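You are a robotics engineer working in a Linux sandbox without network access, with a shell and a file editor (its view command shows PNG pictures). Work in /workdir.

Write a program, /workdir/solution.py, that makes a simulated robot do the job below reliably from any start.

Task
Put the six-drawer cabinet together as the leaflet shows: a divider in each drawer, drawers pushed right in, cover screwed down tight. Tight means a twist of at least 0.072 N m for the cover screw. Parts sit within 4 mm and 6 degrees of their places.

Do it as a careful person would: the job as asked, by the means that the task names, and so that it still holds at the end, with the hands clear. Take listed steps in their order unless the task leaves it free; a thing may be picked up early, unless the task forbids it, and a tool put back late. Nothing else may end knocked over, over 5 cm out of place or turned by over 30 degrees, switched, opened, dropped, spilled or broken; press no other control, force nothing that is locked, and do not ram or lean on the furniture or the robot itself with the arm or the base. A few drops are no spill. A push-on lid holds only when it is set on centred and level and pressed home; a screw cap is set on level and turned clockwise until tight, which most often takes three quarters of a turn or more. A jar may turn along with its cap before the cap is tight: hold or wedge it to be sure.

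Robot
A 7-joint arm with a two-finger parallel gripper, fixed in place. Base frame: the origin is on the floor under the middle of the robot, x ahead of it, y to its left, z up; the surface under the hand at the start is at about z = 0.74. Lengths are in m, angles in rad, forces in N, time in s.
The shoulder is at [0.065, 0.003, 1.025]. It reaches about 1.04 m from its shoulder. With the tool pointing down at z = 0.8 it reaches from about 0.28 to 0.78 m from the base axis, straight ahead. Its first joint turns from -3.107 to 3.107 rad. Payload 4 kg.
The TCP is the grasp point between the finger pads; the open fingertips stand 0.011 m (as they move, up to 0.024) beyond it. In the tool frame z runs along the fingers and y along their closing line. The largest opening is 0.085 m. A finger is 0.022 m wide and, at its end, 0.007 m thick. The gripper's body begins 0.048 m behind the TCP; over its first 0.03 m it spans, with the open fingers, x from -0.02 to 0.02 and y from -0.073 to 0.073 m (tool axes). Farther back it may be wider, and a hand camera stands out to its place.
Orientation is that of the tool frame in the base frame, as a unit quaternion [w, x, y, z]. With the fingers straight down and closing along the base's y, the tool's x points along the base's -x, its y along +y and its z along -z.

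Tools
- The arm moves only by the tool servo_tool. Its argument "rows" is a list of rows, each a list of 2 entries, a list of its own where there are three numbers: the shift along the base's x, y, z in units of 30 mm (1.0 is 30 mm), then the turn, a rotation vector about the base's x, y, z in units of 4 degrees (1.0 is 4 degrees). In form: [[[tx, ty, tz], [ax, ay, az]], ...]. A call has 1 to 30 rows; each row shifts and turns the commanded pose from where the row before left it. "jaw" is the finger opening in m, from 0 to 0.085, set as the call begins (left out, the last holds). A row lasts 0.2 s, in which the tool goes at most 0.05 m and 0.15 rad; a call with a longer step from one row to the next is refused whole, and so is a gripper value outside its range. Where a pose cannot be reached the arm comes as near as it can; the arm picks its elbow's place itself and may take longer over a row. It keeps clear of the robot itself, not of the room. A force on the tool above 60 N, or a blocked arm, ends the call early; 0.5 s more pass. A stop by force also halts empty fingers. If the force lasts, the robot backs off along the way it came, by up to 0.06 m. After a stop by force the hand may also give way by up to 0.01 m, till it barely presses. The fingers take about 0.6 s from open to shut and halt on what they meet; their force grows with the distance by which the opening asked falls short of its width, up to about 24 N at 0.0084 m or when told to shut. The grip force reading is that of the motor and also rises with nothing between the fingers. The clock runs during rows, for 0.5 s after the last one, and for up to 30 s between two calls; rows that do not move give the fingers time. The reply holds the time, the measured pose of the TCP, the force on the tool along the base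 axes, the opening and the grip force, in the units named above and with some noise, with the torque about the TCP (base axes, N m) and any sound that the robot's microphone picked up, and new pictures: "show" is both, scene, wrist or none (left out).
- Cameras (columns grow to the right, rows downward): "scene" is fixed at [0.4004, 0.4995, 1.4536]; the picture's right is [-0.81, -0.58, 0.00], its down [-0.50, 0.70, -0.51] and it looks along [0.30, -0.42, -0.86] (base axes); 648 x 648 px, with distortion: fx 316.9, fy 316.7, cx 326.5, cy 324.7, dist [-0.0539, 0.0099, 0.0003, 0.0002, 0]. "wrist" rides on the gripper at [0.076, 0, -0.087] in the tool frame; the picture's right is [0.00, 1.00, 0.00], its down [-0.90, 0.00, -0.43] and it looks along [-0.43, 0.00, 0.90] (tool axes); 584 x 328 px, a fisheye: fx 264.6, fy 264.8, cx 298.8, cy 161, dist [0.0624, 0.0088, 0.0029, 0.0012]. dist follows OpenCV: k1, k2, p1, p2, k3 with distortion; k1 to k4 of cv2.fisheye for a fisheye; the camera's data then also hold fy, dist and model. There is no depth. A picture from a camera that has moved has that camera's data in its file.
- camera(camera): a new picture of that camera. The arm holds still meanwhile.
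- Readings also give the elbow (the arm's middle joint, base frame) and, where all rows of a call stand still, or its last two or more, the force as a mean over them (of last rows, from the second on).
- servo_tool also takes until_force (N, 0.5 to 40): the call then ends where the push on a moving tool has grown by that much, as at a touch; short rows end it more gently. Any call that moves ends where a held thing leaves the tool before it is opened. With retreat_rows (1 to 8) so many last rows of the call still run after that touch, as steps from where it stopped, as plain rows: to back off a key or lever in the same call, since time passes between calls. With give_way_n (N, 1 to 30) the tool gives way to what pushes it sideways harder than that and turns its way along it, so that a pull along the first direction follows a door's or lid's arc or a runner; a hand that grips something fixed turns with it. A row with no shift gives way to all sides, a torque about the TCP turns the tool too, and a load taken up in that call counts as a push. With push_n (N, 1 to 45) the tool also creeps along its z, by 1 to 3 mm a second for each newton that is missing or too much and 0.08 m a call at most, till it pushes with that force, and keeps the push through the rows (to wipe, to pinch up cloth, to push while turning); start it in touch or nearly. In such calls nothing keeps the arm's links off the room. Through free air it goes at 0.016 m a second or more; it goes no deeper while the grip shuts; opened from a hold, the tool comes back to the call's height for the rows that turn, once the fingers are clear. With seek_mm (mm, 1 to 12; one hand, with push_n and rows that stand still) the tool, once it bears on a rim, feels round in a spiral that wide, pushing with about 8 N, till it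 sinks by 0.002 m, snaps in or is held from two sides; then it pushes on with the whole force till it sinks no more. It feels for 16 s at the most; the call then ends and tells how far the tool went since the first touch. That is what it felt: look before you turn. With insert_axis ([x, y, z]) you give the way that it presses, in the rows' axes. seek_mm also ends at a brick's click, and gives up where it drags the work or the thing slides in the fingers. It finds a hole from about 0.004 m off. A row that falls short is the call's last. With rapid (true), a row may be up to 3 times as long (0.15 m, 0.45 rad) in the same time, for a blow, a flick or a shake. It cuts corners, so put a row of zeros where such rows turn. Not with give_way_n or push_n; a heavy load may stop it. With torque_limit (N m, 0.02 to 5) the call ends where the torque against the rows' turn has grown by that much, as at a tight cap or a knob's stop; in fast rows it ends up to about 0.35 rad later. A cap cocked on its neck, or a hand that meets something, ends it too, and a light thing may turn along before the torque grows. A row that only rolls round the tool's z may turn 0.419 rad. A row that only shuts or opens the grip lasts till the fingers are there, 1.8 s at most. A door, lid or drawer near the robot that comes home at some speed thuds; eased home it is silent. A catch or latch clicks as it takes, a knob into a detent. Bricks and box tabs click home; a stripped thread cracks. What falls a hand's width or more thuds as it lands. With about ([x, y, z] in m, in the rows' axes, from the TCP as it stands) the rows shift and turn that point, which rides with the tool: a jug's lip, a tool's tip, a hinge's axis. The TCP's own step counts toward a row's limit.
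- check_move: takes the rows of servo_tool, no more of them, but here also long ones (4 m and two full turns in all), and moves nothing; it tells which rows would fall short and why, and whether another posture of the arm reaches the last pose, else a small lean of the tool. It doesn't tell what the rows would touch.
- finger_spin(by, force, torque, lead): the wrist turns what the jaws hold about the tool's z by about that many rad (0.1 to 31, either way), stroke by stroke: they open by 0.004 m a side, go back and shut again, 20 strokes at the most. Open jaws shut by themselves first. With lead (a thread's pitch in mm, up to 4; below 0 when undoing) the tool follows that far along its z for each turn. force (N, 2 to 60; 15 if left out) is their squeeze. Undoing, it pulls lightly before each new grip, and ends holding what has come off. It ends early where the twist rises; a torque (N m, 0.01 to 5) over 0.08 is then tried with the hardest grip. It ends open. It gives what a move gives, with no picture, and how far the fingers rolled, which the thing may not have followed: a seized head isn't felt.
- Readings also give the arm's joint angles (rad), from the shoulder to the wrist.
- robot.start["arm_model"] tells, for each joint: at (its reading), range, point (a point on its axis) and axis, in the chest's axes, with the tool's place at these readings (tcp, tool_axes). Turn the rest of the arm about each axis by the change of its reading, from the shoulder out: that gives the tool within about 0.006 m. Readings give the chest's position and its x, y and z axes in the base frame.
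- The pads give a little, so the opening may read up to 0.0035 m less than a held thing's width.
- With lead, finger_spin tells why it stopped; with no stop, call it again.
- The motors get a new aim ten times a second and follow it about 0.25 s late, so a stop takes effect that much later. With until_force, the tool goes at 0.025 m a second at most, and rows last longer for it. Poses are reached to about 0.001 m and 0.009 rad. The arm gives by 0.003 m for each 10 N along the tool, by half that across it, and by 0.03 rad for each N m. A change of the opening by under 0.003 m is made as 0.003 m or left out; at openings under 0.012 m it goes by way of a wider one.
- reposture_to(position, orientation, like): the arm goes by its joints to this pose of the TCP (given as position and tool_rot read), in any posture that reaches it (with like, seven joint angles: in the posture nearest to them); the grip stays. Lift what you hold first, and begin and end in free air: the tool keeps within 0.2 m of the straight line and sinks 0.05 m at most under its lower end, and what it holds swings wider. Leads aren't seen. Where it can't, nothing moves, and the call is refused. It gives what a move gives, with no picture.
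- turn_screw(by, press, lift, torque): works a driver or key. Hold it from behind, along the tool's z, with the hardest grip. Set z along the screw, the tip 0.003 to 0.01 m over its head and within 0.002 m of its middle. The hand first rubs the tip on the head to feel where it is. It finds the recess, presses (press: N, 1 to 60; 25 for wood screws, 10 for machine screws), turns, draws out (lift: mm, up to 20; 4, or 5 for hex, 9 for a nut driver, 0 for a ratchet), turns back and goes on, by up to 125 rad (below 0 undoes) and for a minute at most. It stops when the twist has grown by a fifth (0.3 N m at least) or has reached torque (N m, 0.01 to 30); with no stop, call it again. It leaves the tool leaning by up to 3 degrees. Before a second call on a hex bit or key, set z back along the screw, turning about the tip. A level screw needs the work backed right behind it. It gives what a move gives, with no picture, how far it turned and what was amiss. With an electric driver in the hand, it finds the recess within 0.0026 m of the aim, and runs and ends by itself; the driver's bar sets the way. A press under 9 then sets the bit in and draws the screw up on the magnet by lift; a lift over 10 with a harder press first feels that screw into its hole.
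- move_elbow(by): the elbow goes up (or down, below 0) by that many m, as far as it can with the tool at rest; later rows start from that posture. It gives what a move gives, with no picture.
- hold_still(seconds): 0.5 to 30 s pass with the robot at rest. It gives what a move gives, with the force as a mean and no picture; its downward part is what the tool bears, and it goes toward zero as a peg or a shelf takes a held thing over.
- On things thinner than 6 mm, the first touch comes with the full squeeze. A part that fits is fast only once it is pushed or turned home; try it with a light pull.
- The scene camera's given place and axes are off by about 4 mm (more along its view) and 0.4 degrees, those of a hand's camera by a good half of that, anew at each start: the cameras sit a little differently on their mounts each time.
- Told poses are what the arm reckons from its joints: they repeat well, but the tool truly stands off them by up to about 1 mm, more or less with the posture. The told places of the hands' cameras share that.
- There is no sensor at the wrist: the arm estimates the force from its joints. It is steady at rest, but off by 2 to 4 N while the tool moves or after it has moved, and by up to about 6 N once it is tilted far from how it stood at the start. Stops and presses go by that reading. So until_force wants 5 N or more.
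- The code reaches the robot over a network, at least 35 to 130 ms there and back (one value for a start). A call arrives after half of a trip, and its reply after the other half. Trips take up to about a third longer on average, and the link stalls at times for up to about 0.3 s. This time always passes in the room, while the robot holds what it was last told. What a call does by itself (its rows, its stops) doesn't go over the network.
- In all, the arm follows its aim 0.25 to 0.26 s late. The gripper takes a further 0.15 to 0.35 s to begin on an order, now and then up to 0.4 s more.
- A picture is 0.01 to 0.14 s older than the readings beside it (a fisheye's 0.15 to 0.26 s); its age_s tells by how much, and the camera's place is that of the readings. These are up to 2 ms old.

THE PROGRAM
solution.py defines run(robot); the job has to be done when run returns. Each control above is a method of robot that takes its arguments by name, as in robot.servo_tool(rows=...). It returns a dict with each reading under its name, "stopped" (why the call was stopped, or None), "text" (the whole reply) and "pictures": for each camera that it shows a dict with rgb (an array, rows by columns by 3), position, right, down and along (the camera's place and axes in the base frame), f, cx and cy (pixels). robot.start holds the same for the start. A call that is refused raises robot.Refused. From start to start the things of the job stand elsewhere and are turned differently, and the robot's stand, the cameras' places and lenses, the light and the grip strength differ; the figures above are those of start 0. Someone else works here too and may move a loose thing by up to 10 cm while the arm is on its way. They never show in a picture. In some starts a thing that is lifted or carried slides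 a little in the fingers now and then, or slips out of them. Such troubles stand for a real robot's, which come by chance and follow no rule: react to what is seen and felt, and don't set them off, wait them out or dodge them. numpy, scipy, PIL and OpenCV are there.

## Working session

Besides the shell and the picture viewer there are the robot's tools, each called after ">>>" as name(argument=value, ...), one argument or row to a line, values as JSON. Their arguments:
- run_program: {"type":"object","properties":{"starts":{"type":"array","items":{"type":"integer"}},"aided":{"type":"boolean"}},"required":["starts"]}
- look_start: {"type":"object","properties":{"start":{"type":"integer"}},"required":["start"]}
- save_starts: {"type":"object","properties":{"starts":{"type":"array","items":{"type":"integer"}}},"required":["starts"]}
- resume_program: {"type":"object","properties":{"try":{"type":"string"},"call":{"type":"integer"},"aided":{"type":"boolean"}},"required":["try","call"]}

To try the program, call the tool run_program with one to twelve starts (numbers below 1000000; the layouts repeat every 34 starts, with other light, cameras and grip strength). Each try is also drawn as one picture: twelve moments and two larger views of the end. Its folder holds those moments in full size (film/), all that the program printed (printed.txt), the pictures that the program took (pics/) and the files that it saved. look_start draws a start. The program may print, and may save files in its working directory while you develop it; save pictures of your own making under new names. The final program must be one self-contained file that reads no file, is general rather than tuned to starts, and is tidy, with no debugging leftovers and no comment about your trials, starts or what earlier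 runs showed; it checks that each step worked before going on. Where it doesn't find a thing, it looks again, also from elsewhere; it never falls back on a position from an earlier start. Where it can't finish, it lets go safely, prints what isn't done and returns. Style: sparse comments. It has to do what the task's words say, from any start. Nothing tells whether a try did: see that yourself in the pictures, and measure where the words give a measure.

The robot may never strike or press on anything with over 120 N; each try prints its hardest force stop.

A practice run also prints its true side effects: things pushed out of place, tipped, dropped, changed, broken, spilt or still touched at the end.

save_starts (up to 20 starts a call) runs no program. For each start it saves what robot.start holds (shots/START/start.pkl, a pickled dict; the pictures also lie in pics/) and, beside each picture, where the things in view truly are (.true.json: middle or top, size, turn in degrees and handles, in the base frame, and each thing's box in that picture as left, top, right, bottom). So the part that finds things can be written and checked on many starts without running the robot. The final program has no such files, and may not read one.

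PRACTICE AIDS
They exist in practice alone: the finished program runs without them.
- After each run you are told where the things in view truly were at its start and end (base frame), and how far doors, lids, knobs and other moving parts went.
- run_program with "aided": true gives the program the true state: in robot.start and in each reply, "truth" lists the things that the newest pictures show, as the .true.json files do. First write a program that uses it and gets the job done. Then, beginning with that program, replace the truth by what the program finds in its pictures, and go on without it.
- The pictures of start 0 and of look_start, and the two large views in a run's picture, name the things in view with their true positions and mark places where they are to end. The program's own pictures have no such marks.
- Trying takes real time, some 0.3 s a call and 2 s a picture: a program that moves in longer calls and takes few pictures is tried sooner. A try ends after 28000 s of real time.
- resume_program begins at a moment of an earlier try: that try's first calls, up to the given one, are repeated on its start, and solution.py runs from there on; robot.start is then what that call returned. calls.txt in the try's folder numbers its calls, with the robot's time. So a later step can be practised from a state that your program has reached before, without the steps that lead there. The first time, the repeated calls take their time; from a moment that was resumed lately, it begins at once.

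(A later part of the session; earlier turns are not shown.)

```bash
cd /workdir && cat src/e_map.py src/g_job.py
```

```text
# ---------------------------------------------------------------- the table seen from above

CELL = 0.004
GRID = np.stack(np.meshgrid(np.arange(0, 1.15, CELL), np.arange(-0.75, 0.85, CELL), indexing='ij'), -1)


def cells_at(z):
    return np.c_[GRID.reshape(-1, 2), np.full(GRID[..., 0].size, z)]


def footprint(shape, T, margin=0.0):
    """The cells under a shape, and within the margin of it."""
    corners = apply(T, shape.corners + margin * np.sign(shape.corners - shape.centre))
    hull = cv2.convexHull(np.int32(16 * (corners[:, :2] - GRID[0, 0]) / CELL)[:, ::-1].copy())
    return cv2.fillConvexPoly(np.zeros(GRID.shape[:2], np.uint8), hull, 1, shift=4) > 0


class Plan:
    """The colours that a set of pictures shows on levels above the table."""

    def __init__(self, views, height, table):
        self.views, self.height, self.table, self.levels = views, height, table, {}

    def level(self, z):
        if z not in self.levels:
            points = cells_at(self.height + z)
            labels = [np.where(view.shows(points), view.colours(points, self.table), -1) for view in self.views]
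            self.levels[z] = np.array(labels, np.int8).reshape(-1, *GRID.shape[:2])
        return self.levels[z]

    def share(self, colours, heights):
        """Per cell, the share of the pictures that show one of the colours; zero where none looks."""
        labels = np.concatenate([self.level(z) for z in heights])
        return np.isin(labels, [COLOURS.index(c) for c in colours]).sum(0) / np.maximum((labels >= 0).sum(0), 1)

    def top(self):
        """The cells of the table top, with what stands on it."""
        patches, _ = ndimage.label(ndimage.binary_opening(self.share(['table'], [0]) > 0.6, iterations=2))
        sizes = np.bincount(patches.ravel())[1:]
        cells = np.argwhere(np.isin(patches, 1 + np.flatnonzero(sizes > 0.2 * sizes.max(initial=0))))
        inside = np.zeros(patches.shape, np.uint8)
        if len(cells):
            cv2.fillConvexPoly(inside, cv2.convexHull(cells[:, ::-1].astype(np.int32)), 1)
        return inside > 0

    def bare_round(self, shape, T):
        """The share of the cells round a standing shape where the table shows."""
        return np.mean(self.share(['table'], [0])[footprint(shape, T, 0.014) & ~footprint(shape, T, 0.004)] > 0.2)

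    def clutter(self, parts):
        """Points over the table that no picture sees past, to the table or to one of the parts."""
        cells = GRID[::2, ::2][self.top()[::2, ::2]]
        points = np.concatenate([np.c_[cells, np.full(len(cells), self.height + z)] for z in np.arange(0.012, 0.2, 0.012)])
        sights = np.zeros(len(points))
        for view in self.views:
            shown = view.shows(points)
            past = shown & (view.colours(points, self.table) == 0)
            for part in parts:
                box, eye = np.c_[part.shape.low - 0.005, part.shape.high + 0.005], view.camera[:3, 3]
                ray = np.flatnonzero(shown & ~past)
                past[ray] = hides(box[None], apply(inv(part.pose), eye), apply(inv(part.pose), 9 * points[ray] - 8 * eye))
            points, sights = points[~past], (sights + shown)[~past]
        return cKDTree(points[sights > 1])

    def oblongs(self, colours, heights, size, count):
        """The poses (up to a half turn) of the patches most like an oblong of this size and colour."""
        fill = np.float32(np.clip((self.share(colours, heights) - 0.35) / 0.5, 0, 1))
        xy = np.stack(np.meshgrid(*[np.arange(-40, 41) * CELL] * 2, indexing='ij'), -1)
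        yaws, scores = np.arange(0, 180, 4) * DEG, []
        for yaw in yaws:
            out = (np.abs(xy @ turn(z=yaw)[:2, :2]) - np.array(size) / 2).max(2)
            inner, outer = np.clip(0.5 - out / CELL, 0, 1), np.clip(3.5 - out / CELL, 0, 1)
            scores.append(cv2.filter2D(fill, -1, np.float32(inner / inner.sum() - 0.8 * (outer - inner) / (outer - inner).sum())))
        best, which, found = np.max(scores, 0) * self.top(), np.argmax(scores, 0), []
        while len(found) < count and best.max() > 0.25:
            cell = np.unravel_index(best.argmax(), best.shape)
            found.append(flat(*GRID[cell], self.height, yaws[which[cell]]))
            local = (GRID - GRID[cell]) @ found[-1][:2, :2]
            best[(np.abs(local) < np.array(size) / 2 + 0.4 * min(size)).all(2)] = 0
        return found

    def strays(self, part, parts, fixtures):
        """Spots where the part's colour shows beside the known parts, the likeliest first."""
        cells = np.argwhere(self.top()[::2, ::2])
        heights = self.height + np.arange(0.002, 0.14, 0.006)
        points = np.concatenate([np.c_[GRID[2 * cells[:, 0], 2 * cells[:, 1]], np.full(len(cells), z)] for z in heights])
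        marks = np.maximum(evidence(self.views, points, part.kind.colour, self.table, parts) - 0.15, 0)
        marks[marks > 0] *= np.where(fixtures.query(points[marks > 0], distance_upper_bound=0.02)[0] < 1, 0.02, 1)
        field = np.zeros(GRID[::2, ::2].shape[:2] + heights.shape)
        field[cells[:, 0], cells[:, 1]] = marks.reshape(len(heights), -1).T
        field = ndimage.gaussian_filter(field, np.linalg.norm(part.shape.high - part.shape.centre) / 0.022, mode='constant')
        peaks = np.argwhere((field == ndimage.maximum_filter(field, 5)) & (field > 0.002))
        spots = np.c_[GRID[2 * peaks[:, 0], 2 * peaks[:, 1]], heights[peaks[:, 2]]]
        return spots[np.argsort(-field[tuple(peaks.T)] / (0.02 + np.sum((spots - part.centre)[:, :2] ** 2, 1)))]

    def specks(self, colour, z, left_out):
        """Small spots on a plain ground of this colour and level, the clearest first."""
        points, total, count = cells_at(self.height + z + 0.003), 0, 0
        for view in self.views:
            ground, odd = view.ground(17)
            odd = cv2.GaussianBlur(np.minimum(odd, 0.7), (0, 0), 1.5)
            plain = (view.shows(points) & (ground.colours(points, self.table) == COLOURS.index(colour))).reshape(left_out.shape)
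            pixels = np.float32(view.project(points)).reshape(GRID.shape)
            total, count = total + plain / (cv2.remap(odd, pixels, None, cv2.INTER_LINEAR) + 0.02) ** 2, count + plain
        odd = np.where(left_out, 0.08, np.where(count > 1, np.sqrt(count / (total + 1e-6)), 0.7))
        ring = np.abs(np.hypot(*np.mgrid[-5:6, -5:6]) - 4.7) < 0.6
        clarity = (odd / ndimage.percentile_filter(odd, 75, footprint=ring)) * (count > 1) * self.top()
        cells = np.argwhere((clarity == ndimage.maximum_filter(clarity, 5)) & (clarity > 1.8))
        self.clarity = clarity
        return [np.r_[GRID[i, j], self.height + z] for i, j in sorted(cells, key=lambda cell: -clarity[tuple(cell)])]


# ---------------------------------------------------------------- the job

class Job(Bench):
    def __init__(self, robot):
        super().__init__(robot)
        self.step, self.tight = 'finding the parts', []

    def recover(self, trouble):
        """Frees the hand, finds out how things stand, and sets fallen parts right."""
        if self.held and isinstance(trouble, Slid):
            self.put_back()
        elif self.held:
            self.lay_down()
        elif self.arm.tool[2, 3] < self.height + 0.15:
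            self.move(self.arm.within_reach(self.arm.aim @ shift(z=-0.04)), pace=0.01)
        for screw in self.named('screw'):
            if not screw.fitted:
                screw.rest_on(None)
                self.parts.remove(screw)
        if not isinstance(trouble, Slid):
            self.survey()
        for part in sorted(self.parts, key=lambda part: -part.centre[2]):
            self.tidy(part)

    def roomy(self, place, spare):
        """Whether the arm reaches all over the frame at this place."""
        points = apply(place, np.array([(-94, 0, 160), (94, 0, 160), (-57, -54, 145), (57, -54, 145), (-22, 52, 175), (22, 52, 175)]) * MM)
        return all(self.arm.kin.spare(tool_pose(p, 0)) > spare and self.arm.kin.polar(p)[0] > 0.24 + spare for p in points)

    def pick(self, loose, base, seats):
        """Takes the handiest of the loose parts so that it can go to one of the seats on the base; gives that seat."""
        ways = self.ways_to(loose[0], [base.pose @ seat for seat in seats])
        ways = [(cost, grip, inv(base.pose) @ end) for cost, grip, end in ways]
        for _ in range(3 * bool(ways)):
            cost, grip, seat, part = min(((*self.choose(part, part.pose, ways), part) for part in loose),
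                                         key=lambda option: (option[0], self.arm.kin.polar(option[3].centre)[0]))
            if cost < 3:
                self.take(part, grip)
                return seat
            if part.shape is not SCREW:
                self.survey()
            least = min([way[0] for way in ways if way[1].suits(part.kind.stances[0][0], 0)], default=0)
            self.fetch(part, lambda place: 3 * (self.choose(part, place, ways)[0] - least))
        raise Mishap('the %s cannot be taken' % loose[0].name)

    def install(self, name, base, meant, depth, push=0):
        for part in base.load:
            if part.name == name and gap(base.pose @ meant, part.pose)[0] < 0.025:
                return part
        self.step = 'fitting a %s into the %s' % (name, base.name)
        loose = [part for part in self.named(name) if not part.fitted]
        if not loose or base not in self.parts:
            raise Mishap('no %s is to be seen' % (base.name if loose else name))
        if not self.frame.load and not self.roomy(self.frame.pose, 0.012):
            self.fetch(self.frame, lambda place: 0 if self.roomy(place, 0.025) else np.inf)
        seat = self.pick(loose, base, [meant] + [meant @ ABOUT] * KINDS[name].even)
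        part = self.held
        self.insert(base, seat, depth)
        if push:
            self.move(self.tool_for(base.pose @ shift(y=push, z=0.0005) @ seat), pace=0.002, rest=1, until_force=6)
        self.release(base)
        part.move_to(base.pose @ shift(y=push) @ meant)
        view = self.look(shift(z=0.05) @ self.arm.aim, pace=0.015)
        self.measure(base, view, slack(2, 2, 0.5, rz=1.5))
        if self.refine(part, view, slack(1.5, 3, 0, rz=1.5)) < 0.35:
            self.lose(part, 'does not sit right')
        return part

    def fill(self, name, base, floor):
        """Fits a row of drawers, each right back to the panel, and then their dividers."""
        y = DRAWER_HOME - (inv(self.frame.pose) @ base.pose)[1, 3]
        drawers = [self.install(name, base, shift(x, y - 0.0042, floor), 0.034, 0.0042) for x in BAYS]
        for drawer in drawers:
            self.install('divider', drawer, shift(z=0.0033), 0.0287)
        return drawers

    def push_in(self, drawer):
        """Pushes a drawer in by its knob with shut fingers."""
        home = inv(self.frame.pose) @ drawer.pose
        start, home[1, 3] = home[1, 3], DRAWER_HOME + 0.001
        ways = [(abs(lean) / 50, Grip(shift(0, -0.063, 0.006) @ turn(x=lean * DEG) @ shift(y=-0.011) @ flat(0, 0, 0, yaw * DEG) @ DOWN, 0, 0), None)
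                for lean in (0, 10, 20, 30) for yaw in (90, 270)]
        cost, grip, _ = self.choose(drawer, self.frame.pose @ shift(y=start - home[1, 3] - 0.008) @ home, ways)
        if cost < 3:
            before, goal = (self.frame.pose @ shift(y=y) @ home @ grip.pose for y in (start - home[1, 3] - 0.008, 0))
            self.go(*self.route(before @ shift(z=-0.055)), jaw=0)
            self.go(before, pace=0.005, until_force=8)
            self.move(goal, pace=0.002, rest=1, until_force=7)
            self.go(before, before @ shift(z=-0.055), pace=0.01)

    def inspect(self, drawers):
        """Looks a row over before it is covered: dividers in place, drawers right in."""
        for _ in range(3):
            views = self.eyes_on(drawers[1].centre, 0.22)
            self.measure(self.frame, views[-1], slack(5, 5, 0.5, rz=3))
            for drawer in drawers:
                for part, doubt in [(drawer, slack(1.5, 12, 0, rz=2))] + [(part, slack(1, 1, 0, rz=1)) for part in drawer.load]:
                    T, share, _ = fit(part.shape, part.pose, views, doubt, others=self.near(part))
                    if share < 0.35:
                        self.lose(part, 'is out of its place')
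                    part.move_to(T)
            out = [drawer for drawer in drawers if (inv(self.frame.pose) @ drawer.pose)[1, 3] < DRAWER_HOME - 0.002]
            if not out:
                return
            for drawer in out:
                self.push_in(drawer)
        raise Mishap('a drawer does not go right in')

    def find_screw(self):
        """A loose screw: one that stands in the rack, or else one that lies on the cover or the table."""
        for rack in self.named('rack'):
            views = self.eyes_on(apply(rack.pose, (0, 0.127, 0.02)), 0.18)
            self.measure(rack, views[-1], slack(5, 5, 0.5, rz=3))
            for x in (-0.018, 0.018):
                T, share, _ = fit(SCREW, rack.pose @ shift(x, 0.127, 0.0062), views, slack(1.5, 1.5, 0))
                top = apply(T, [(0.002 * np.cos(a), 0.002 * np.sin(a), 0.0175) for a in range(6)])
                if share > 0.35 and np.mean([view.colours(top, self.tone) != COLOURS.index('wood') for view in views]) > 0.7:
                    return Part('screw', T, rack)
        self.survey()
        taken = np.any([footprint(part.shape, part.pose, 0.003) for part in self.parts], 0)
        for spot in self.plan.specks('table', 0, taken)[:8]:
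            views = self.eyes_on(spot, 0.17)
            T, match = lying_screw(views, spot)
            if match > 0.7 and fit(SCREW, T, views, slack(1, 1, 0, rz=3), pose(spot), self.parts)[1] > 0.35:
                return Part('screw', T)
        raise Mishap('no screw is to be seen')

    def feel_in(self, cover, seat):
        """Taps the held screw on the cover till its tip sinks into the hole."""
        def over(rise, x=0.0, y=0.0):
            return self.tool_for(cover.pose @ shift(x, y, rise) @ seat)

        screw = self.held
        view = self.look(*self.route(over(0.03)))
        self.measure_held(view)
        self.measure(cover, view, slack(5, 5, 0.5, rz=3))
        # The first tap, beside the hole, tells how far the tip stands out.
        offsets = [(0, 7), (0, 0), (0, 0)] + [0.4 * np.sqrt(i) * np.array([np.cos(2.4 * i), np.sin(2.4 * i)]) for i in range(16)]
        rise = 0.006
        for tap, (x, y) in enumerate(np.array(offsets) * MM):
            aim = over(rise, x, y) if rise > 0 else over(rise, x / 2, y / 2)
            self.go(shift(z=max(0, aim[2, 3] - self.arm.aim[2, 3])) @ self.arm.aim, aim, pace=0.005)
            if tap:
                self.arm.settle(aim, [self.hold[:3, 3]], 0.3 * MM)
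            self.move(shift(z=-rise - 0.0085) @ self.arm.aim, pace=0.001, until_force=5)
            sunk = (cover.pose @ seat)[2, 3] - screw.pose[2, 3]
            if not tap and abs(sunk) > 0.005:
                raise Mishap('the screw has shifted in the fingers')
            if sunk > 0.0053:
                return
            # Part way down, the tip stands on the frame beside the thread.
            rise = -0.0025 if tap and sunk > 0.0028 else 0.0016
            if rise > 0 and (not tap or abs(sunk) > 0.001):
                view = self.look()
                self.measure(cover, view, slack(2, 2, 0.3, rz=1))
                sight = screw.pose[:3, 3] - view.camera[:3, 3]
                T = pose(sight * sunk / sight[2]) @ screw.pose
                T, share, _ = fit(SCREW, T, [view], slack(2.5, 1, 0, 1.5, 5), flat(*T[:3, 3], np.arctan2(sight[1], sight[0])))
                if share < 0.3:
                    raise Mishap('the screw has shifted in the fingers')
                self.hold = inv(view.tool) @ T
        raise Mishap('the screw does not go in')

    def over_hole(self, cover, hole, rise, swing):
        at = apply(cover.pose, hole[:3, 3])
        return tool_pose(at + rise * UP, np.pi + self.arm.kin.polar(at)[1] + swing * DEG)

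    def head_height(self, cover, hole):
        """How high a screw's head tops the cover at this hole, seen from two sides."""
        views = []
        for swing in (80, -80):
            goal = self.arm.within_reach(self.over_hole(cover, hole, 0.045, swing))
            view = self.look(*(self.route(goal) if gap(goal, self.arm.aim)[0] > 0.05 else [goal]), jaw=0.03)
            self.measure(cover, view, slack(3, 3, 0.3, rz=1.5))
            view.camera, view.tool = inv(cover.pose @ hole) @ view.camera, inv(cover.pose @ hole) @ view.tool
            views.append(view)
        T, share, _ = fit(HEAD, shift(z=0.007), views, slack(1.5, 1.5, 5))
        if share < 0.45:
            raise Mishap('no screw stands in the hole')
        return T[2, 3]

    def spin(self, cover, hole, rise, **how):
        """Turns the screw with the fingertips so high over the cover; tells whether its twist stopped them."""
        goal = self.over_hole(cover, hole, rise + fingertip(0.0085), -60)
        self.go(shift(z=0.012) @ goal, jaw=0.02)
        self.go(shift(z=0.002) @ goal, pace=0.003, until_force=8)
        self.arm.settle(shift(z=0.002) @ goal, [fingertip(0.0085) * UP], 0.35 * MM)
        self.move(shift(z=goal[2, 3] - self.arm.tool[2, 3]) @ self.arm.aim, pace=0.001, until_force=6)
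        stop = self.arm.note(self.robot.finger_spin(**how))['stopped'] or ''
        self.go(shift(z=0.015) @ self.arm.aim, pace=0.008, jaw=0.02)
        if 'nothing' in stop:
            raise Mishap('no screw stands in the hole')
        return 'twist' in stop or 'too hard' in stop

    def tighten(self, cover, hole):
        """Spins the screw down till its head bears on the cover and the hardest grip has twice failed to turn it on."""
        firm = 0
        for _ in range(14):
            height = self.head_height(cover, hole)
            if height > 0.0065:
                self.spin(cover, hole, height - 0.005, by=15, lead=0.7, torque=0.1)
            elif self.spin(cover, hole, 0.0005, by=5 if firm else 15, lead=0.05, torque=0.12) or firm:
                firm += height < 0.005
            if firm == 2:
                return
        raise Mishap('the screw does not get tight')

    def screw_in(self, cover, hole):
        self.step = 'screwing the cover down'
        screw = next((part for part in cover.load if gap(part.pose, cover.pose @ hole)[0] < 0.025), None)
        if not screw:
            screw = self.find_screw()
            self.parts.append(screw)
            self.feel_in(cover, self.pick([screw], cover, [hole @ turn(z=yaw * DEG) for yaw in range(0, 360, 20)]))
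            self.release(cover)
            screw.pose = cover.pose @ hole @ shift(z=-0.009)
            self.go(shift(z=0.02) @ self.arm.aim, pace=0.008)
        if screw not in self.tight:
            self.tighten(cover, hole)
            self.tight.append(screw)

    def assemble(self):
        """Does the leaflet's steps in their order, passing over those that are done."""
        self.install('back panel', self.frame, shift(0, 0.0515, 0.0156), 0.0724)
        base, floor = self.frame, 0.0156
        for drawer, lid, seat, depth in [('blue drawer', 'shelf', shift(0, -0.0025, 0.0498), 0.0382),
                                         ('yellow drawer', 'cover', shift(z=0.086), 0.004)]:
            if not any(part.fitted for part in self.named(lid)):
                self.inspect(self.fill(drawer, base, floor))
            base, floor = self.install(lid, self.frame, seat, depth), 0.0035
        holes = [shift(x, 0, 0.007) for x in (-0.094, 0.094)]
        for hole in sorted(holes, key=lambda hole: -self.arm.kin.polar((base.pose @ hole)[:3, 3])[0]):
            self.screw_in(base, hole)

    def work(self):
        """Assembles, putting things right after each mishap, for as long as it gets on; gives the mishap that ended it."""
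        trouble, most, patience = None, -1, 0
        while True:
            try:
                self.recover(trouble)
                return self.assemble()
            except (Mishap, self.robot.Refused) as mishap:
                trouble = mishap
            done = sum(part.fitted for part in self.parts) + len(self.tight)
            most, patience = (done, 10) if done > most else (most, patience - 1)
            if not patience:
                return trouble

    def withdraw(self):
        """Lets go of anything still held and takes the hand clear."""
        for step in (lambda: self.held and self.lay_down(),
                     lambda: self.go(*self.route(self.eye_on(np.r_[0.45, 0, self.height], 0.45))[:-1], jaw=0.05)):
            try:
                step()
            except (Mishap, self.robot.Refused) as mishap:
                print('Could not withdraw in good order: %s.' % mishap)


def run(robot):
    job = Job(robot)
    trouble = job.work()
    job.withdraw()
    if trouble:
        print('Not done: %s and the steps after it; %s.' % (job.step, trouble))
    else:
        print('The cabinet is assembled.')
```

```bash
cd /workdir && sed -n 1,260p src/f_cell.py
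```

```text
# ---------------------------------------------------------------- looking, taking and putting

class Mishap(Exception):
    """A step did not go as meant."""


class Slid(Mishap):
    """A part is not held as planned, but nothing else is amiss."""


def handful(ways, count, *ranks):
    """The cheapest of the ways whose grips suit a stance of each rank, no two of one sort."""
    sorts = {}
    for way in sorted(ways, key=lambda way: way[0]):
        if way[1].sort not in sorts and all(any(way[1].suits(stance, 0) for stance in stances) for stances in ranks):
            sorts[way[1].sort] = way
    return list(sorts.values())[:count]


class Bench:
    """The arm with its camera, and what is known of the things on the table."""

    def __init__(self, robot):
        self.robot, self.arm = robot, Arm(robot)
        self.mount, self.height = MOUNT, 0.74
        self.tone, self.plan, self.clutter, self.fixtures = None, None, None, None
        self.offsets = itertools.cycle((0, 9, -9))
        self.frame, rack, stand = Part('frame'), Part('rack'), Part('stand')
        self.kit = [self.frame, Part('cover')] + [Part(colour + ' drawer') for colour in ('blue', 'yellow') for _ in BAYS]
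        self.kit += [rack, stand, Part('shelf'), Part('back panel', shift(z=0.005), stand)]
        self.kit += [Part('divider', shift(0, y * MM, 0.005), rack) for y in SLOTS]
        self.parts, self.worked = [], np.zeros((0, 1, 2), np.int32)
        self.held, self.hold, self.grip, self.origin = None, None, None, None

    def named(self, name):
        return [part for part in self.parts if part.name == name]

    def near(self, part):
        return [other for other in self.parts if other is not part and np.linalg.norm(other.centre - part.centre) < 0.3]

    def move(self, *goals, **options):
        arrived = self.arm.move(*goals, **options)
        part = self.held
        if part:
            part.move_to(self.arm.tool @ self.hold)
            if self.arm.width < 0.4 * self.grip.width:
                self.held = None
                self.lose(part, 'has slipped out')
        return arrived

    def lose(self, part, why):
        part.rest_on(None)
        part.fallen = True
        raise Mishap('the %s %s' % (part.name, why))

    def go(self, *goals, **options):
        if not self.move(*goals, **options):
            raise Mishap('the arm was stopped: %s' % self.arm.stopped)

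    def look(self, *goals, **options):
        self.go(*goals, rest=2, show='wrist', **options)
        return self.view()

    def view(self):
        return View(self.arm.reply['pictures']['wrist'], self.arm.width, self.mount)

    def route(self, goal):
        """A way over everything on the table; a held part goes no higher than that needs."""
        if not self.held:
            return self.arm.route(goal, lambda T: self.height + 0.22 - T[2, 3])
        points = np.r_[hand(self.grip.width)[1][::5], apply(self.hold, self.held.shape.points[::5])]
        top = max(apply(part.pose, part.shape.corners)[:, 2].max() for part in self.parts if part is not self.held)

        def rise(T):
            need = max(top, self.height + 0.09) + 0.022 - apply(T, points)[:, 2].min()
            while self.clutter.query(apply(shift(z=max(0, need)) @ T, points), distance_upper_bound=0.02)[0].min() < 1:
                need = max(0, need) + 0.02
            return need

        return self.arm.route(goal, rise)

    def camera_at(self, at, yaw, pitch):
        R = turn(z=yaw) @ turn(y=pitch * DEG) @ DOWN
        return self.arm.within_reach(pose(at - R[:3, :3] @ MOUNT[:3, 3]) @ R)

    def eye_on(self, point, distance, swing=0, pitch=20):
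        """The tool's pose that points the camera at a point; swing turns it from the easiest side."""
        yaw = np.pi + self.arm.kin.polar(point)[1] + swing * DEG
        along = (turn(z=yaw) @ turn(y=(pitch - 8) * DEG) @ DOWN @ MOUNT)[:3, 2]
        T = self.camera_at(point - distance * along, yaw, pitch)
        return T if pitch <= 0 or self.arm.kin.strain(T) < 0.9 else self.eye_on(point, distance, swing, pitch - 5)

    def scan(self):
        """Pictures of the whole table from high up, each time from other places."""
        views, offset = [], next(self.offsets)
        for bearing, radius, pitch in [(-35, 0.54, 30), (-10, 0.58, 35), (15, 0.58, 35), (38, 0.6, 37), (60, 0.54, 28),
                                       (65, 0.38, 16), (35, 0.48, 22), (20, 0.36, 15), (0, 0.48, 22), (-25, 0.38, 16)]:
            bearing = (bearing + offset) * DEG
            at = np.r_[self.arm.kin.shoulder[:2] + radius * np.array([np.cos(bearing), np.sin(bearing)]), self.height + 0.4]
            goal = self.camera_at(at, np.pi + bearing, pitch)
            if not views:
                self.straighten(goal)
            views.append(self.look(goal, jaw=0.085))
        if self.tone is None:
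            self.tone = table_tone(views)
        self.plan = Plan(views, self.height, self.tone)

    def straighten(self, goal):
        """Goes to a high pose and brings the elbow up there."""
        if self.arm.tool[2, 3] < self.height + 0.28:
            self.go(*self.route(goal))
        if np.abs(self.arm.joints - self.arm.kin.joints(self.arm.tool))[[0, 2]].max() > 0.5:
            self.arm.reposture(goal)

    def spot(self, shape, T, doubt):
        """Fits a standing shape to the pictures of the plan that show most of it; gives its pose and a score."""
        corners = apply(T, shape.corners)
        views = sorted(self.plan.views, key=lambda view: (-view.shows(corners, self.parts).sum(), gap(view.camera, T)[0]))
        T, share, _ = fit(shape, T, views[:4], doubt, others=self.parts)
        return T, share * min(1, 0.3 + self.plan.bare_round(shape, T))

    def find(self, part):
        """Looks in the plan for a part, with what it bears: first where it was, then wherever its colours show."""
        kind, shape = part.kind, part.whole()
        size, middle = kind.foot[:2, 1] - kind.foot[:2, 0], kind.foot[:2].mean(1)
        T, score = self.spot(shape, part.pose, slack(5, 5, 0, rz=3)) if part.pose[2, 3] else (None, 0)
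        if score < 0.42:
            for place in self.plan.oblongs({rider.kind.colour for rider in part.family()}, kind.levels, size, 6):
                if any(other.shape.covers(apply(inv(other.pose), place[None, :3, 3]))[0] for other in self.parts):
                    continue
                for along, half in itertools.product((0, -0.022, 0.022), [np.eye(4)] + [ABOUT] * (kind.shape is RACK)):
                    if score < 0.52 or half is ABOUT and not along:
                        guess = place @ half @ shift(*np.eye(2)[size.argmax()] * along - middle)
                        T, score = max((T, score), self.spot(shape, guess, slack(14, 14, 0, rz=8)), key=lambda r: r[1])
                if score > 0.52:
                    break
            if score > 0.3 and not kind.even and kind.shape is not RACK and facing(shape, T, self.plan.views, self.parts) < 0:
                T = T @ ABOUT
        if score > 0.33:
            part.move_to(T)
            self.parts += part.family()
        return score

    def examine(self, part, spot):
        """Looks closely for a part that may lie anyhow near a spot; tells whether it is there."""
        self.parts = [other for other in self.parts if other not in part.family()]
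        views = self.eyes_on(spot, 0.13 + np.linalg.norm(part.shape.high - part.shape.low) * 0.8, 4)
        T, merit = locate(part, views, spot, self.height, self.tone, self.parts)
        if merit < 0.36:
            return False
        centre = pose(apply(T, part.shape.centre))
        level = nudge(T, np.r_[0, 0, 0, np.cross(T[:3, :3] @ np.round(T[2, :3]), UP)], centre)
        level = shift(z=self.height - apply(level, part.shape.corners)[:, 2].min()) @ level
        part.fallen = True
        if np.abs(T[2, :3]).max() > 0.98 and np.abs(apply(level - T, part.shape.corners)).max() < 2 * MM:
            T = fit(part.shape, level, views, slack(1.5, 1.5, 0, rz=2), centre, self.parts)[0]
            part.fallen = bool(part.kind.holder) or T[2, 2] < 0.9
        part.move_to(T)
        self.parts += part.family()
        return True

    def hunt(self, part):
        self.parts = [other for other in self.parts if other not in part.family()]
        self.clutter = self.plan.clutter(self.parts)
        spots = list(self.plan.strays(part, self.parts, self.fixtures or cKDTree([UP]))[:3])
        if part.fallen:
            spots.insert(1, np.r_[part.centre[:2], self.height + 0.03])
        return any(self.examine(part, spot) for spot in spots)

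    def survey(self):
        """Locates all parts anew, and calibrates the camera on them whenever the frame has a new place."""
        self.scan()
        fallen = [part for part in self.kit if part.fallen]
        standing = [part for part in self.kit if not part.base and not part.fallen]
        self.parts = [part for part in self.parts if part.root() not in fallen]
        fallen = [part for part in fallen if self.hunt(part)]
        before, self.parts = self.frame.pose, [part for root in fallen for part in root.family()]
        for part in standing:
            self.find(part)
        if self.frame in self.parts and gap(before, self.frame.pose)[0] > 0.01:
            close = [self.look(*self.route(self.eye_on(self.frame.centre, 0.27, swing, pitch)))
                     for swing, pitch in ((-110, 10), (-40, 25), (40, 25), (110, 10))]
            self.mount, self.height = calibrate(self.plan.views + close, self.parts, self.mount, self.height)
            for part in self.parts:
                if part.shape in (FRAME, DRAWER) and part in standing:
                    if facing(part.whole(), part.pose, close + self.plan.views * (part is not self.frame), self.near(part)) < 0:
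                        part.move_to(part.pose @ ABOUT)
            self.plan = Plan(self.plan.views, self.height, self.tone)
            for part in standing:
                if part not in self.parts:
                    self.find(part)
        for part in standing:
            if part not in self.parts and part.kind.grips:
                self.hunt(part)
        self.clutter = self.plan.clutter(self.parts)
        self.fixtures = self.fixtures or self.clutter
        for part in self.parts:
            corners = (apply(part.pose, part.shape.corners)[:, :2] - GRID[0, 0]) / CELL
            self.worked = cv2.convexHull(np.concatenate([self.worked, np.int32(corners[:, None, ::-1])]))

    def clash(self, T, width, part=None):
        """How much the hand at this pose would run into parts other than this one, or into space not seen to be free."""
        points = apply(T, hand(width)[1])
        hits, close = sum((contacts(other.shape, inv(other.pose) @ T, width, (-0.8 * MM, 2.5 * MM)) for other in self.parts
                           if other is not part and np.linalg.norm(other.centre - T[:3, 3]) < 0.4), np.zeros(2))
        hits += np.sum(points[:, 2] < self.height - MM)
        unknown = np.sum(self.clutter.query(points, distance_upper_bound=0.012)[0] < 1)
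        return 3 * (hits > 0) + 0.05 * hits + 0.5 * (close > 0) + min(0.02 * close, 0.5) + 0.7 * (unknown > 0) + 0.02 * unknown

    def strain(self, T):
        return max(self.arm.kin.strain(T), self.arm.kin.strain(shift(z=0.06) @ T))

    def eyes_on(self, point, distance, count=2):
        """Clear pictures of a point from different sides, as near as there is room."""
        options, chosen = [], []
        for far, swing, pitch in itertools.product((0, 0.04, 0.08, 0.13), range(-135, 136, 45), (-25, 5, 20)):
            T = self.eye_on(point, distance + far, swing, pitch)
            eye = apply(T, self.mount[:3, 3])
            hidden = any(hides(part.shape.boxes, apply(inv(part.pose), eye), apply(inv(part.pose), [point + 0.005 * UP]))[0]
                         for part in self.parts if part.shape is not SCREW)
            cost = 10 * far + 2 * self.arm.kin.strain(T) ** 2 + 2 * hidden + 2 * self.clash(shift(z=-0.015) @ T, 0.05)
            options.append((cost + abs(pitch - 15) / 80, unit(eye - point), T))
        while len(chosen) < count:
            chosen.append(min(options, key=lambda option: option[0]
                              - 3 * min([np.linalg.norm(option[1] - other[1]) for other in chosen], default=0)))
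        return [self.look(*self.route(T), jaw=0.05) for T in sorted((option[2] for option in chosen), key=self.arm.kin.winding)]

    def ways_to(self, part, seats):
        """The grips that can bring a part to one of its seats, as (cost, grip, seat)."""
        ways = []
        for grip in part.kind.grips:
            costs = []
            for seat in seats:
                end = seat @ grip.pose
                if part.shape is SCREW:
                    extra = self.clash(end, grip.opening, part)
                else:
                    # From over a side wall the camera would not see into the cabinet.
                    extra = 0.5 * (abs(apply(inv(self.frame.pose) @ end, MOUNT[:3, 3])[0]) > 0.1)
                if self.strain(end) <= 1:
                    costs.append((self.strain(end) + extra + grip.cost + 0.05 * abs(self.arm.kin.joints(end)[6]), grip, seat))
            ways += sorted(costs, key=lambda way: way[0])[:1]
        return ways

    def choose(self, part, place, ways):
        """The cheapest of the ways for a part that has this pose."""
        options = []
        for cost, grip, end in ways:
            start = place @ grip.pose
            if grip.suits(place, self.height) and self.strain(start) <= 1:
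                options.append((cost + self.strain(start) + 0.05 * abs(self.arm.kin.joints(start)[6]), grip, end))
        best = np.inf, None, None
        for cost, grip, end in sorted(options, key=lambda option: option[0]):
            if cost < best[0]:
                start = place @ grip.pose
                cost += max(self.clash(T, grip.opening, part) for T in (start, start @ shift(z=-0.055), shift(z=0.05) @ start))
                best = min(best, (cost, grip, end), key=lambda option: option[0])
        return best
```

```bash
cd /workdir && sed -n 260,520p src/f_cell.py
```

```text
        return best

    def measure(self, part, view, doubt):
        """Fits a standing part to a picture, first as one with all that it is joined to."""
        root = part.root()
        others = [other for other in self.near(root) if other.root() is not root]
        if root.shape is SCREW and doubt[0] > 2 * MM:
            root.move_to(lying_screw([view], np.r_[root.centre[:2], root.pose[2, 3] - LYING[2, 3]])[0])
            doubt = slack(1, 1, 0, rz=3)
        T, share, count = fit(root.whole(), root.pose, [view], doubt, pose(root.centre), others)
        if share < 0.35 or count < 12:
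            root.misses += 1
            root.fallen = root.misses % 2 == 0 and bool(root.kind.grips)
            raise Mishap('the %s is not where it was' % root.name)
        root.move_to(T)
        if root.load:
            self.refine(part, view, slack(1, 1, 0, rz=0.7))

    def refine(self, part, view, doubt):
        T, share, count = fit(part.shape, part.pose, [view], doubt, others=self.near(part))
        if share > 0.4 and count > 15:
            part.move_to(T)
        return share

    def measure_held(self, view, ends=True):
        part, grip = self.held, self.grip
        pivot, edge_on = view.tool @ shift(z=fingertip(grip.width) - 0.008), part.kind.holder and grip.width < 0.004
        if grip.sort and (edge_on or part.shape is SCREW):
            return
        if edge_on or part.shape is SCREW:
            doubt = slack(0, 1, 0, 0.3, 0, 0.8) if edge_on else slack(1.5, 0.7, 0.5, 1.5, 3)
            T, share, _ = fit(part.shape, view.tool @ self.hold, [view], doubt, pivot, self.near(part))
        else:
            T, share, _ = fit_held(part.shape, view.tool @ self.hold, view, pivot, self.near(part))
        if share < 0.3:
            raise Mishap('the %s is not in the hand as meant' % part.name)
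        if edge_on and ends and abs(plate_end(part, T, view, self.tone)) > 2 * MM:
            raise Slid('the %s has slid in the fingers' % part.name)
        self.hold = inv(view.tool) @ T
        part.move_to(T)

    def sight(self, part, grip):
        """Goes over a part and makes sure of its pose from there."""
        aside = 0.03 if part.kind.holder and part.base else 0
        view = self.look(*self.route(self.arm.within_reach(part.pose @ grip.pose @ shift(0, aside, -0.055))), jaw=grip.opening)
        if part.fallen:
            self.refine(part, view, slack(0.5, 0.5, 0.5, 0.3, 0.3, 0.3))
            return
        self.measure(part.base or part, view, slack(5, 5, 0.5, rz=3))
        if part.base and self.refine(part, view, slack(8 if aside else 1.2, 1.2, 0, rz=1.5)) < 0.4:
            self.lose(part, 'is not in its holder')
        if not part.kind.even and facing(part.shape, part.pose, [view], self.near(part)) < -0.1:
            part.move_to(part.pose @ ABOUT)
            raise Slid('the %s faces the other way' % part.name)

    def take(self, part, grip):
        self.sight(part, grip)
        goal, fine = part.pose @ grip.pose, part.shape is SCREW or part.fallen
        self.go(goal @ shift(z=-0.045), goal @ shift(z=-0.03), pace=0.015)
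        if fine:
            view = self.look(goal @ shift(z=-0.006), pace=0.005, until_force=8)
            if part.shape is SCREW:
                self.measure(part.base or part, view, slack(1.5, 1.5, 0.3, rz=2))
            goal = part.pose @ grip.pose
            self.go(shift(z=0.002) @ goal)
            self.arm.settle(shift(z=0.002) @ goal, [fingertip(grip.width) * UP], 0.5 * MM)
            goal = shift(z=goal[2, 3] - self.arm.tool[2, 3]) @ self.arm.aim
        if not self.move(goal, pace=0.002 if fine else 0.005, rest=1, until_force=8) and gap(goal, self.arm.tool)[0] > 2.5 * MM:
            raise Mishap('the fingers meet something at the %s' % part.name)
        self.arm.open(0, 'wrist')
        view = self.view()
        self.held, self.hold, self.grip = part, inv(view.tool) @ part.pose, grip
        self.hold[1, 3] = inv(grip.pose)[1, 3]
        try:
            if not max(0.5 * grip.width, grip.width - 0.004) < self.arm.width < grip.width + 0.002:
                raise Mishap('the fingers have missed the %s' % part.name)
            self.measure_held(view, False)
        except Mishap as mishap:
            self.release(part.base)
            part.misses += 1
            if part.kind.grips:
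                self.lose(part, 'is not taken')
            raise mishap
        self.origin = part.base, inv(part.base.pose) @ part.pose if part.base else part.pose
        part.rest_on(None)
        self.go(shift(z=0.035) @ self.arm.aim, pace=0.008)

    def release(self, base):
        self.arm.open(self.grip.opening - 0.003)
        self.held.rest_on(base)
        self.held = None

    def back_off(self, **options):
        return self.look(self.arm.within_reach(self.arm.aim @ shift(z=-0.055)), pace=0.015, **options)

    def put_back(self):
        """Returns a plate to its holder, where it settles level."""
        part, (holder, seat) = self.held, self.origin

        def over(rise):
            return self.tool_for(holder.pose @ shift(z=rise) @ seat)

        self.measure(holder, self.look(*self.route(over(0.06))), slack(5, 5, 0.5, rz=3))
        self.measure(holder, self.look(over(0.032)), slack(2, 2, 0.5, rz=1))
        self.go(over(0.024))
        self.arm.settle(over(0.024), [self.hold[:3, 3]], 0.4 * MM)
        self.move(shift(z=-0.026) @ self.arm.aim, pace=0.003, until_force=10)
        self.release(holder)
        part.move_to(holder.pose @ seat)
        self.back_off()

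    def lay_down(self):
        """Lowers whatever the hand holds on to bare table, however it is held."""
        part, goal = self.held, self.arm.aim
        for _, place in self.places(part, len(part.kind.stances) - 1):
            T = pose((apply(place, part.shape.centre) - part.centre) * [1, 1, 0]) @ self.arm.aim
            T = shift(z=self.height + MM - apply(T, hand(self.grip.width)[1])[:, 2].min()) @ T
            if self.strain(T) + self.clash(T, self.grip.opening, part) < 0.8:
                goal = T
                self.go(*self.route(goal)[:-1])
                break
        self.move(goal, pace=0.005, until_force=6)
        self.release(None)
        part.fallen = True
        self.back_off()

    def tool_for(self, place):
        return place @ inv(self.hold)

    def insert(self, base, seat, depth):
        """Lowers the held part to a seat (a pose on the base) that it enters from so high up."""
        def over(rise, x=0.0, y=0.0):
            return self.tool_for(base.pose @ shift(x, y, rise) @ seat)

        def proud():
            return (apply(part.pose, foot) - apply(base.pose @ seat, foot))[:, 2].max()

        part = self.held
        foot = part.shape.corners[np.argsort(apply(seat, part.shape.corners)[:, 2])[:4]]
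        clear = max(depth + 0.035, self.height + 0.104 - (base.pose @ seat)[2, 3] if base.root() is self.frame else 0)
        for attempt, (x, y) in enumerate(np.array([(0, 0), (0, 0), (1, 0), (-1, 0), (0, 0.7), (0, -0.7)]) * MM):
            if part.shape is COVER:
                # The cover hides the frame unless it is turned across it.
                across = min((over(clear) @ turn(z=side * np.pi / 2) for side in (-1, 1)), key=lambda T: abs(self.arm.kin.joints(T)[6]))
                view = self.look(*([] if attempt else self.route(across)), across)
            else:
                view = self.look(*([] if attempt else self.route(over(clear))), over(clear))
            self.measure_held(view)
            self.measure(base, view, slack(5, 5, 0.5, rz=3))
            view = self.look(over(clear), over(depth + 0.005), pace=0.01, until_force=8)
            self.measure_held(view, part.shape is PANEL)
            if part.shape is not COVER:
                self.measure(base, view, slack(2, 2, 0.5, rz=1.5))
            self.go(over(depth + 0.0025, x, y))
            self.arm.settle(over(depth + 0.0025, x, y), apply(self.hold, foot), 0.55 * MM)
            self.move(shift(z=-min(0.0085, depth + 0.004)) @ self.arm.aim, pace=0.002, until_force=6)
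            self.measure_held(self.look(), part.shape is PANEL)
            if proud() < depth - 0.0025:
                self.move(over(0.0005), pace=0.004, until_force=7)
                self.measure_held(self.look(), False)
                if proud() < 0.003:
                    return
            self.go(shift(z=max(0, over(depth + 0.005)[2, 3] - self.arm.aim[2, 3])) @ self.arm.aim, pace=0.008)
        raise Mishap('the %s does not go in' % part.name)

    def set_down(self, place):
        self.measure_held(self.look(*self.route(self.tool_for(shift(z=0.05) @ place))))
        self.go(self.tool_for(shift(z=0.01) @ place), pace=0.005, until_force=8)
        self.move(self.tool_for(shift(z=-0.0005) @ place), pace=0.002, until_force=6)
        part = self.held
        self.release(None)
        part.move_to(place)

    def holder_for(self, part, rank):
        return next(iter(self.named(part.kind.holder)), None) if rank + 1 < len(part.kind.stances) else None

    def places(self, part, rank):
        """Free places for a part in the stances of this rank, each after its distance, the nearest first."""
        holder, stances, found = self.holder_for(part, rank), part.kind.stances[rank], []
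        if holder:
            slots = [seat[1, 3] for seat in SEATS[holder.name] if all(gap(holder.pose @ seat, other.pose)[0] > 0.015 for other in holder.load)]
            return [(0, holder.pose @ shift(0, y, RIMS[holder.name]) @ half @ stance)
                    for y in slots for half in (np.eye(4), ABOUT) for stance in stances]
        worked = ndimage.binary_dilation(cv2.fillConvexPoly(np.zeros(GRID.shape[:2], np.uint8), self.worked, 1), iterations=6)
        free = (self.plan.share(['table'], [0.003]) > 0.5) | footprint(part.shape, part.pose, 0.012)
        for other in self.parts:
            if other is not part:
                free &= ~footprint(other.shape, other.pose, 0.004)
        free &= worked
        xy = np.stack(np.meshgrid(*[np.arange(-36, 37) * CELL] * 2, indexing='ij'), -1)
        step = 2 if part.shape is FRAME else 5
        for stance, swing in itertools.product(stances, np.arange(-12, 12) * 15 * DEG):
            half = np.abs(apply(stance, part.shape.corners)[:, :2]).max(0) + (0.03 if part.shape is SCREW else 0.012)
            yaw = yaw_of(part.pose @ inv(stance)) + swing
            foot = (np.abs(xy @ turn(z=yaw)[:2, :2]) < half).all(2)
            fits = cv2.filter2D(np.float32(~free), -1, np.float32(foot)) < 0.5
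            turned = flat(0, 0, self.height, yaw) @ stance
            found += [(np.linalg.norm(at - part.centre[:2]) + 0.05 * abs(swing), shift(*at) @ turned)
                      for at in GRID[::step, ::step][fits[::step, ::step]]]
        return sorted(found, key=lambda place: place[0])

    def onward(self, part, rank):
        """The ways from the stances of this rank to those of a better one."""
        ends = [place for lower in range(rank) for _, place in self.places(part, lower)[:100]]
        ways = handful([(grip.cost, grip, None) for grip in pinches(part.kind)], 60,
                       part.kind.stances[rank], sum(part.kind.stances[:rank], []))
        return [(cost + min([self.strain(end @ grip.pose) for end in ends if grip.suits(end, self.height)], default=9), grip, None)
                for cost, grip, _ in ways]

    def fetch(self, part, effort):
        """Moves a part to the best stance that one grip can give it, at a place from where going on takes little effort."""
        starts = [self.choose(part, part.pose, [(grip.cost, grip, None)]) for grip in pinches(part.kind)]
        starts = [(cost + 0.3 * part.tries.count(grip.sort), grip, None) for cost, grip, _ in starts if cost < 3]
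        for rank, stances in enumerate(part.kind.stances):
            usable, best = handful(starts, 30 if self.holder_for(part, rank) else 8, stances), (9, None, None)
            ways = self.onward(part, rank) if rank and usable else None
            for far, place in self.places(part, rank)[:4000] if usable else ():
                if 3 * far + usable[0][0] + 0.3 + 0.5 * bool(rank) > best[0]:
                    break
                cost, grip, _ = self.choose(part, place, [way for way in usable if way[0] + 3 * far + 0.3 < best[0]])
                if cost < 4 and cost + 3 * far < best[0]:
                    cost += 3 * far + (self.choose(part, place, ways)[0] if rank else effort(place))
                    best = min(best, (cost, grip, place), key=lambda option: option[0])
            if best[1]:
                part.tries.append(best[1].sort)
                return self.transfer(part, rank, *best[1:])
        raise Mishap('the %s cannot be taken' % part.name)

    def transfer(self, part, rank, grip, place):
        holder = self.holder_for(part, rank)
        self.take(part, grip)
        if holder:
            seat = inv(holder.pose) @ place
            self.insert(holder, seat, RIMS[holder.name] - apply(seat, part.shape.corners)[:, 2].min())
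            self.release(None if rank else holder)
        else:
            self.set_down(place)
        part.fallen = bool(rank)
        view = self.back_off(jaw=grip.opening)
        if rank:
            if not self.examine(part, part.centre):
                self.lose(part, 'is not where it was put')
        elif holder:
            part.move_to(holder.pose @ shift(0, apply(seat, part.shape.centre)[1], 0.005))
        else:
            self.measure(part, view, slack(4, 4, 0.5, rz=3))

    def tidy(self, part):
        """Brings a fallen part back to its proper stance."""
        ways = [(grip.cost, grip, None) for grip in part.kind.grips]
        for _ in range(5):
            if part.fallen:
                self.fetch(part, lambda place: 0 if part.kind.holder else self.choose(part, place, ways)[0])
        if part.fallen:
            raise Mishap('the %s cannot be set upright' % part.name)
```

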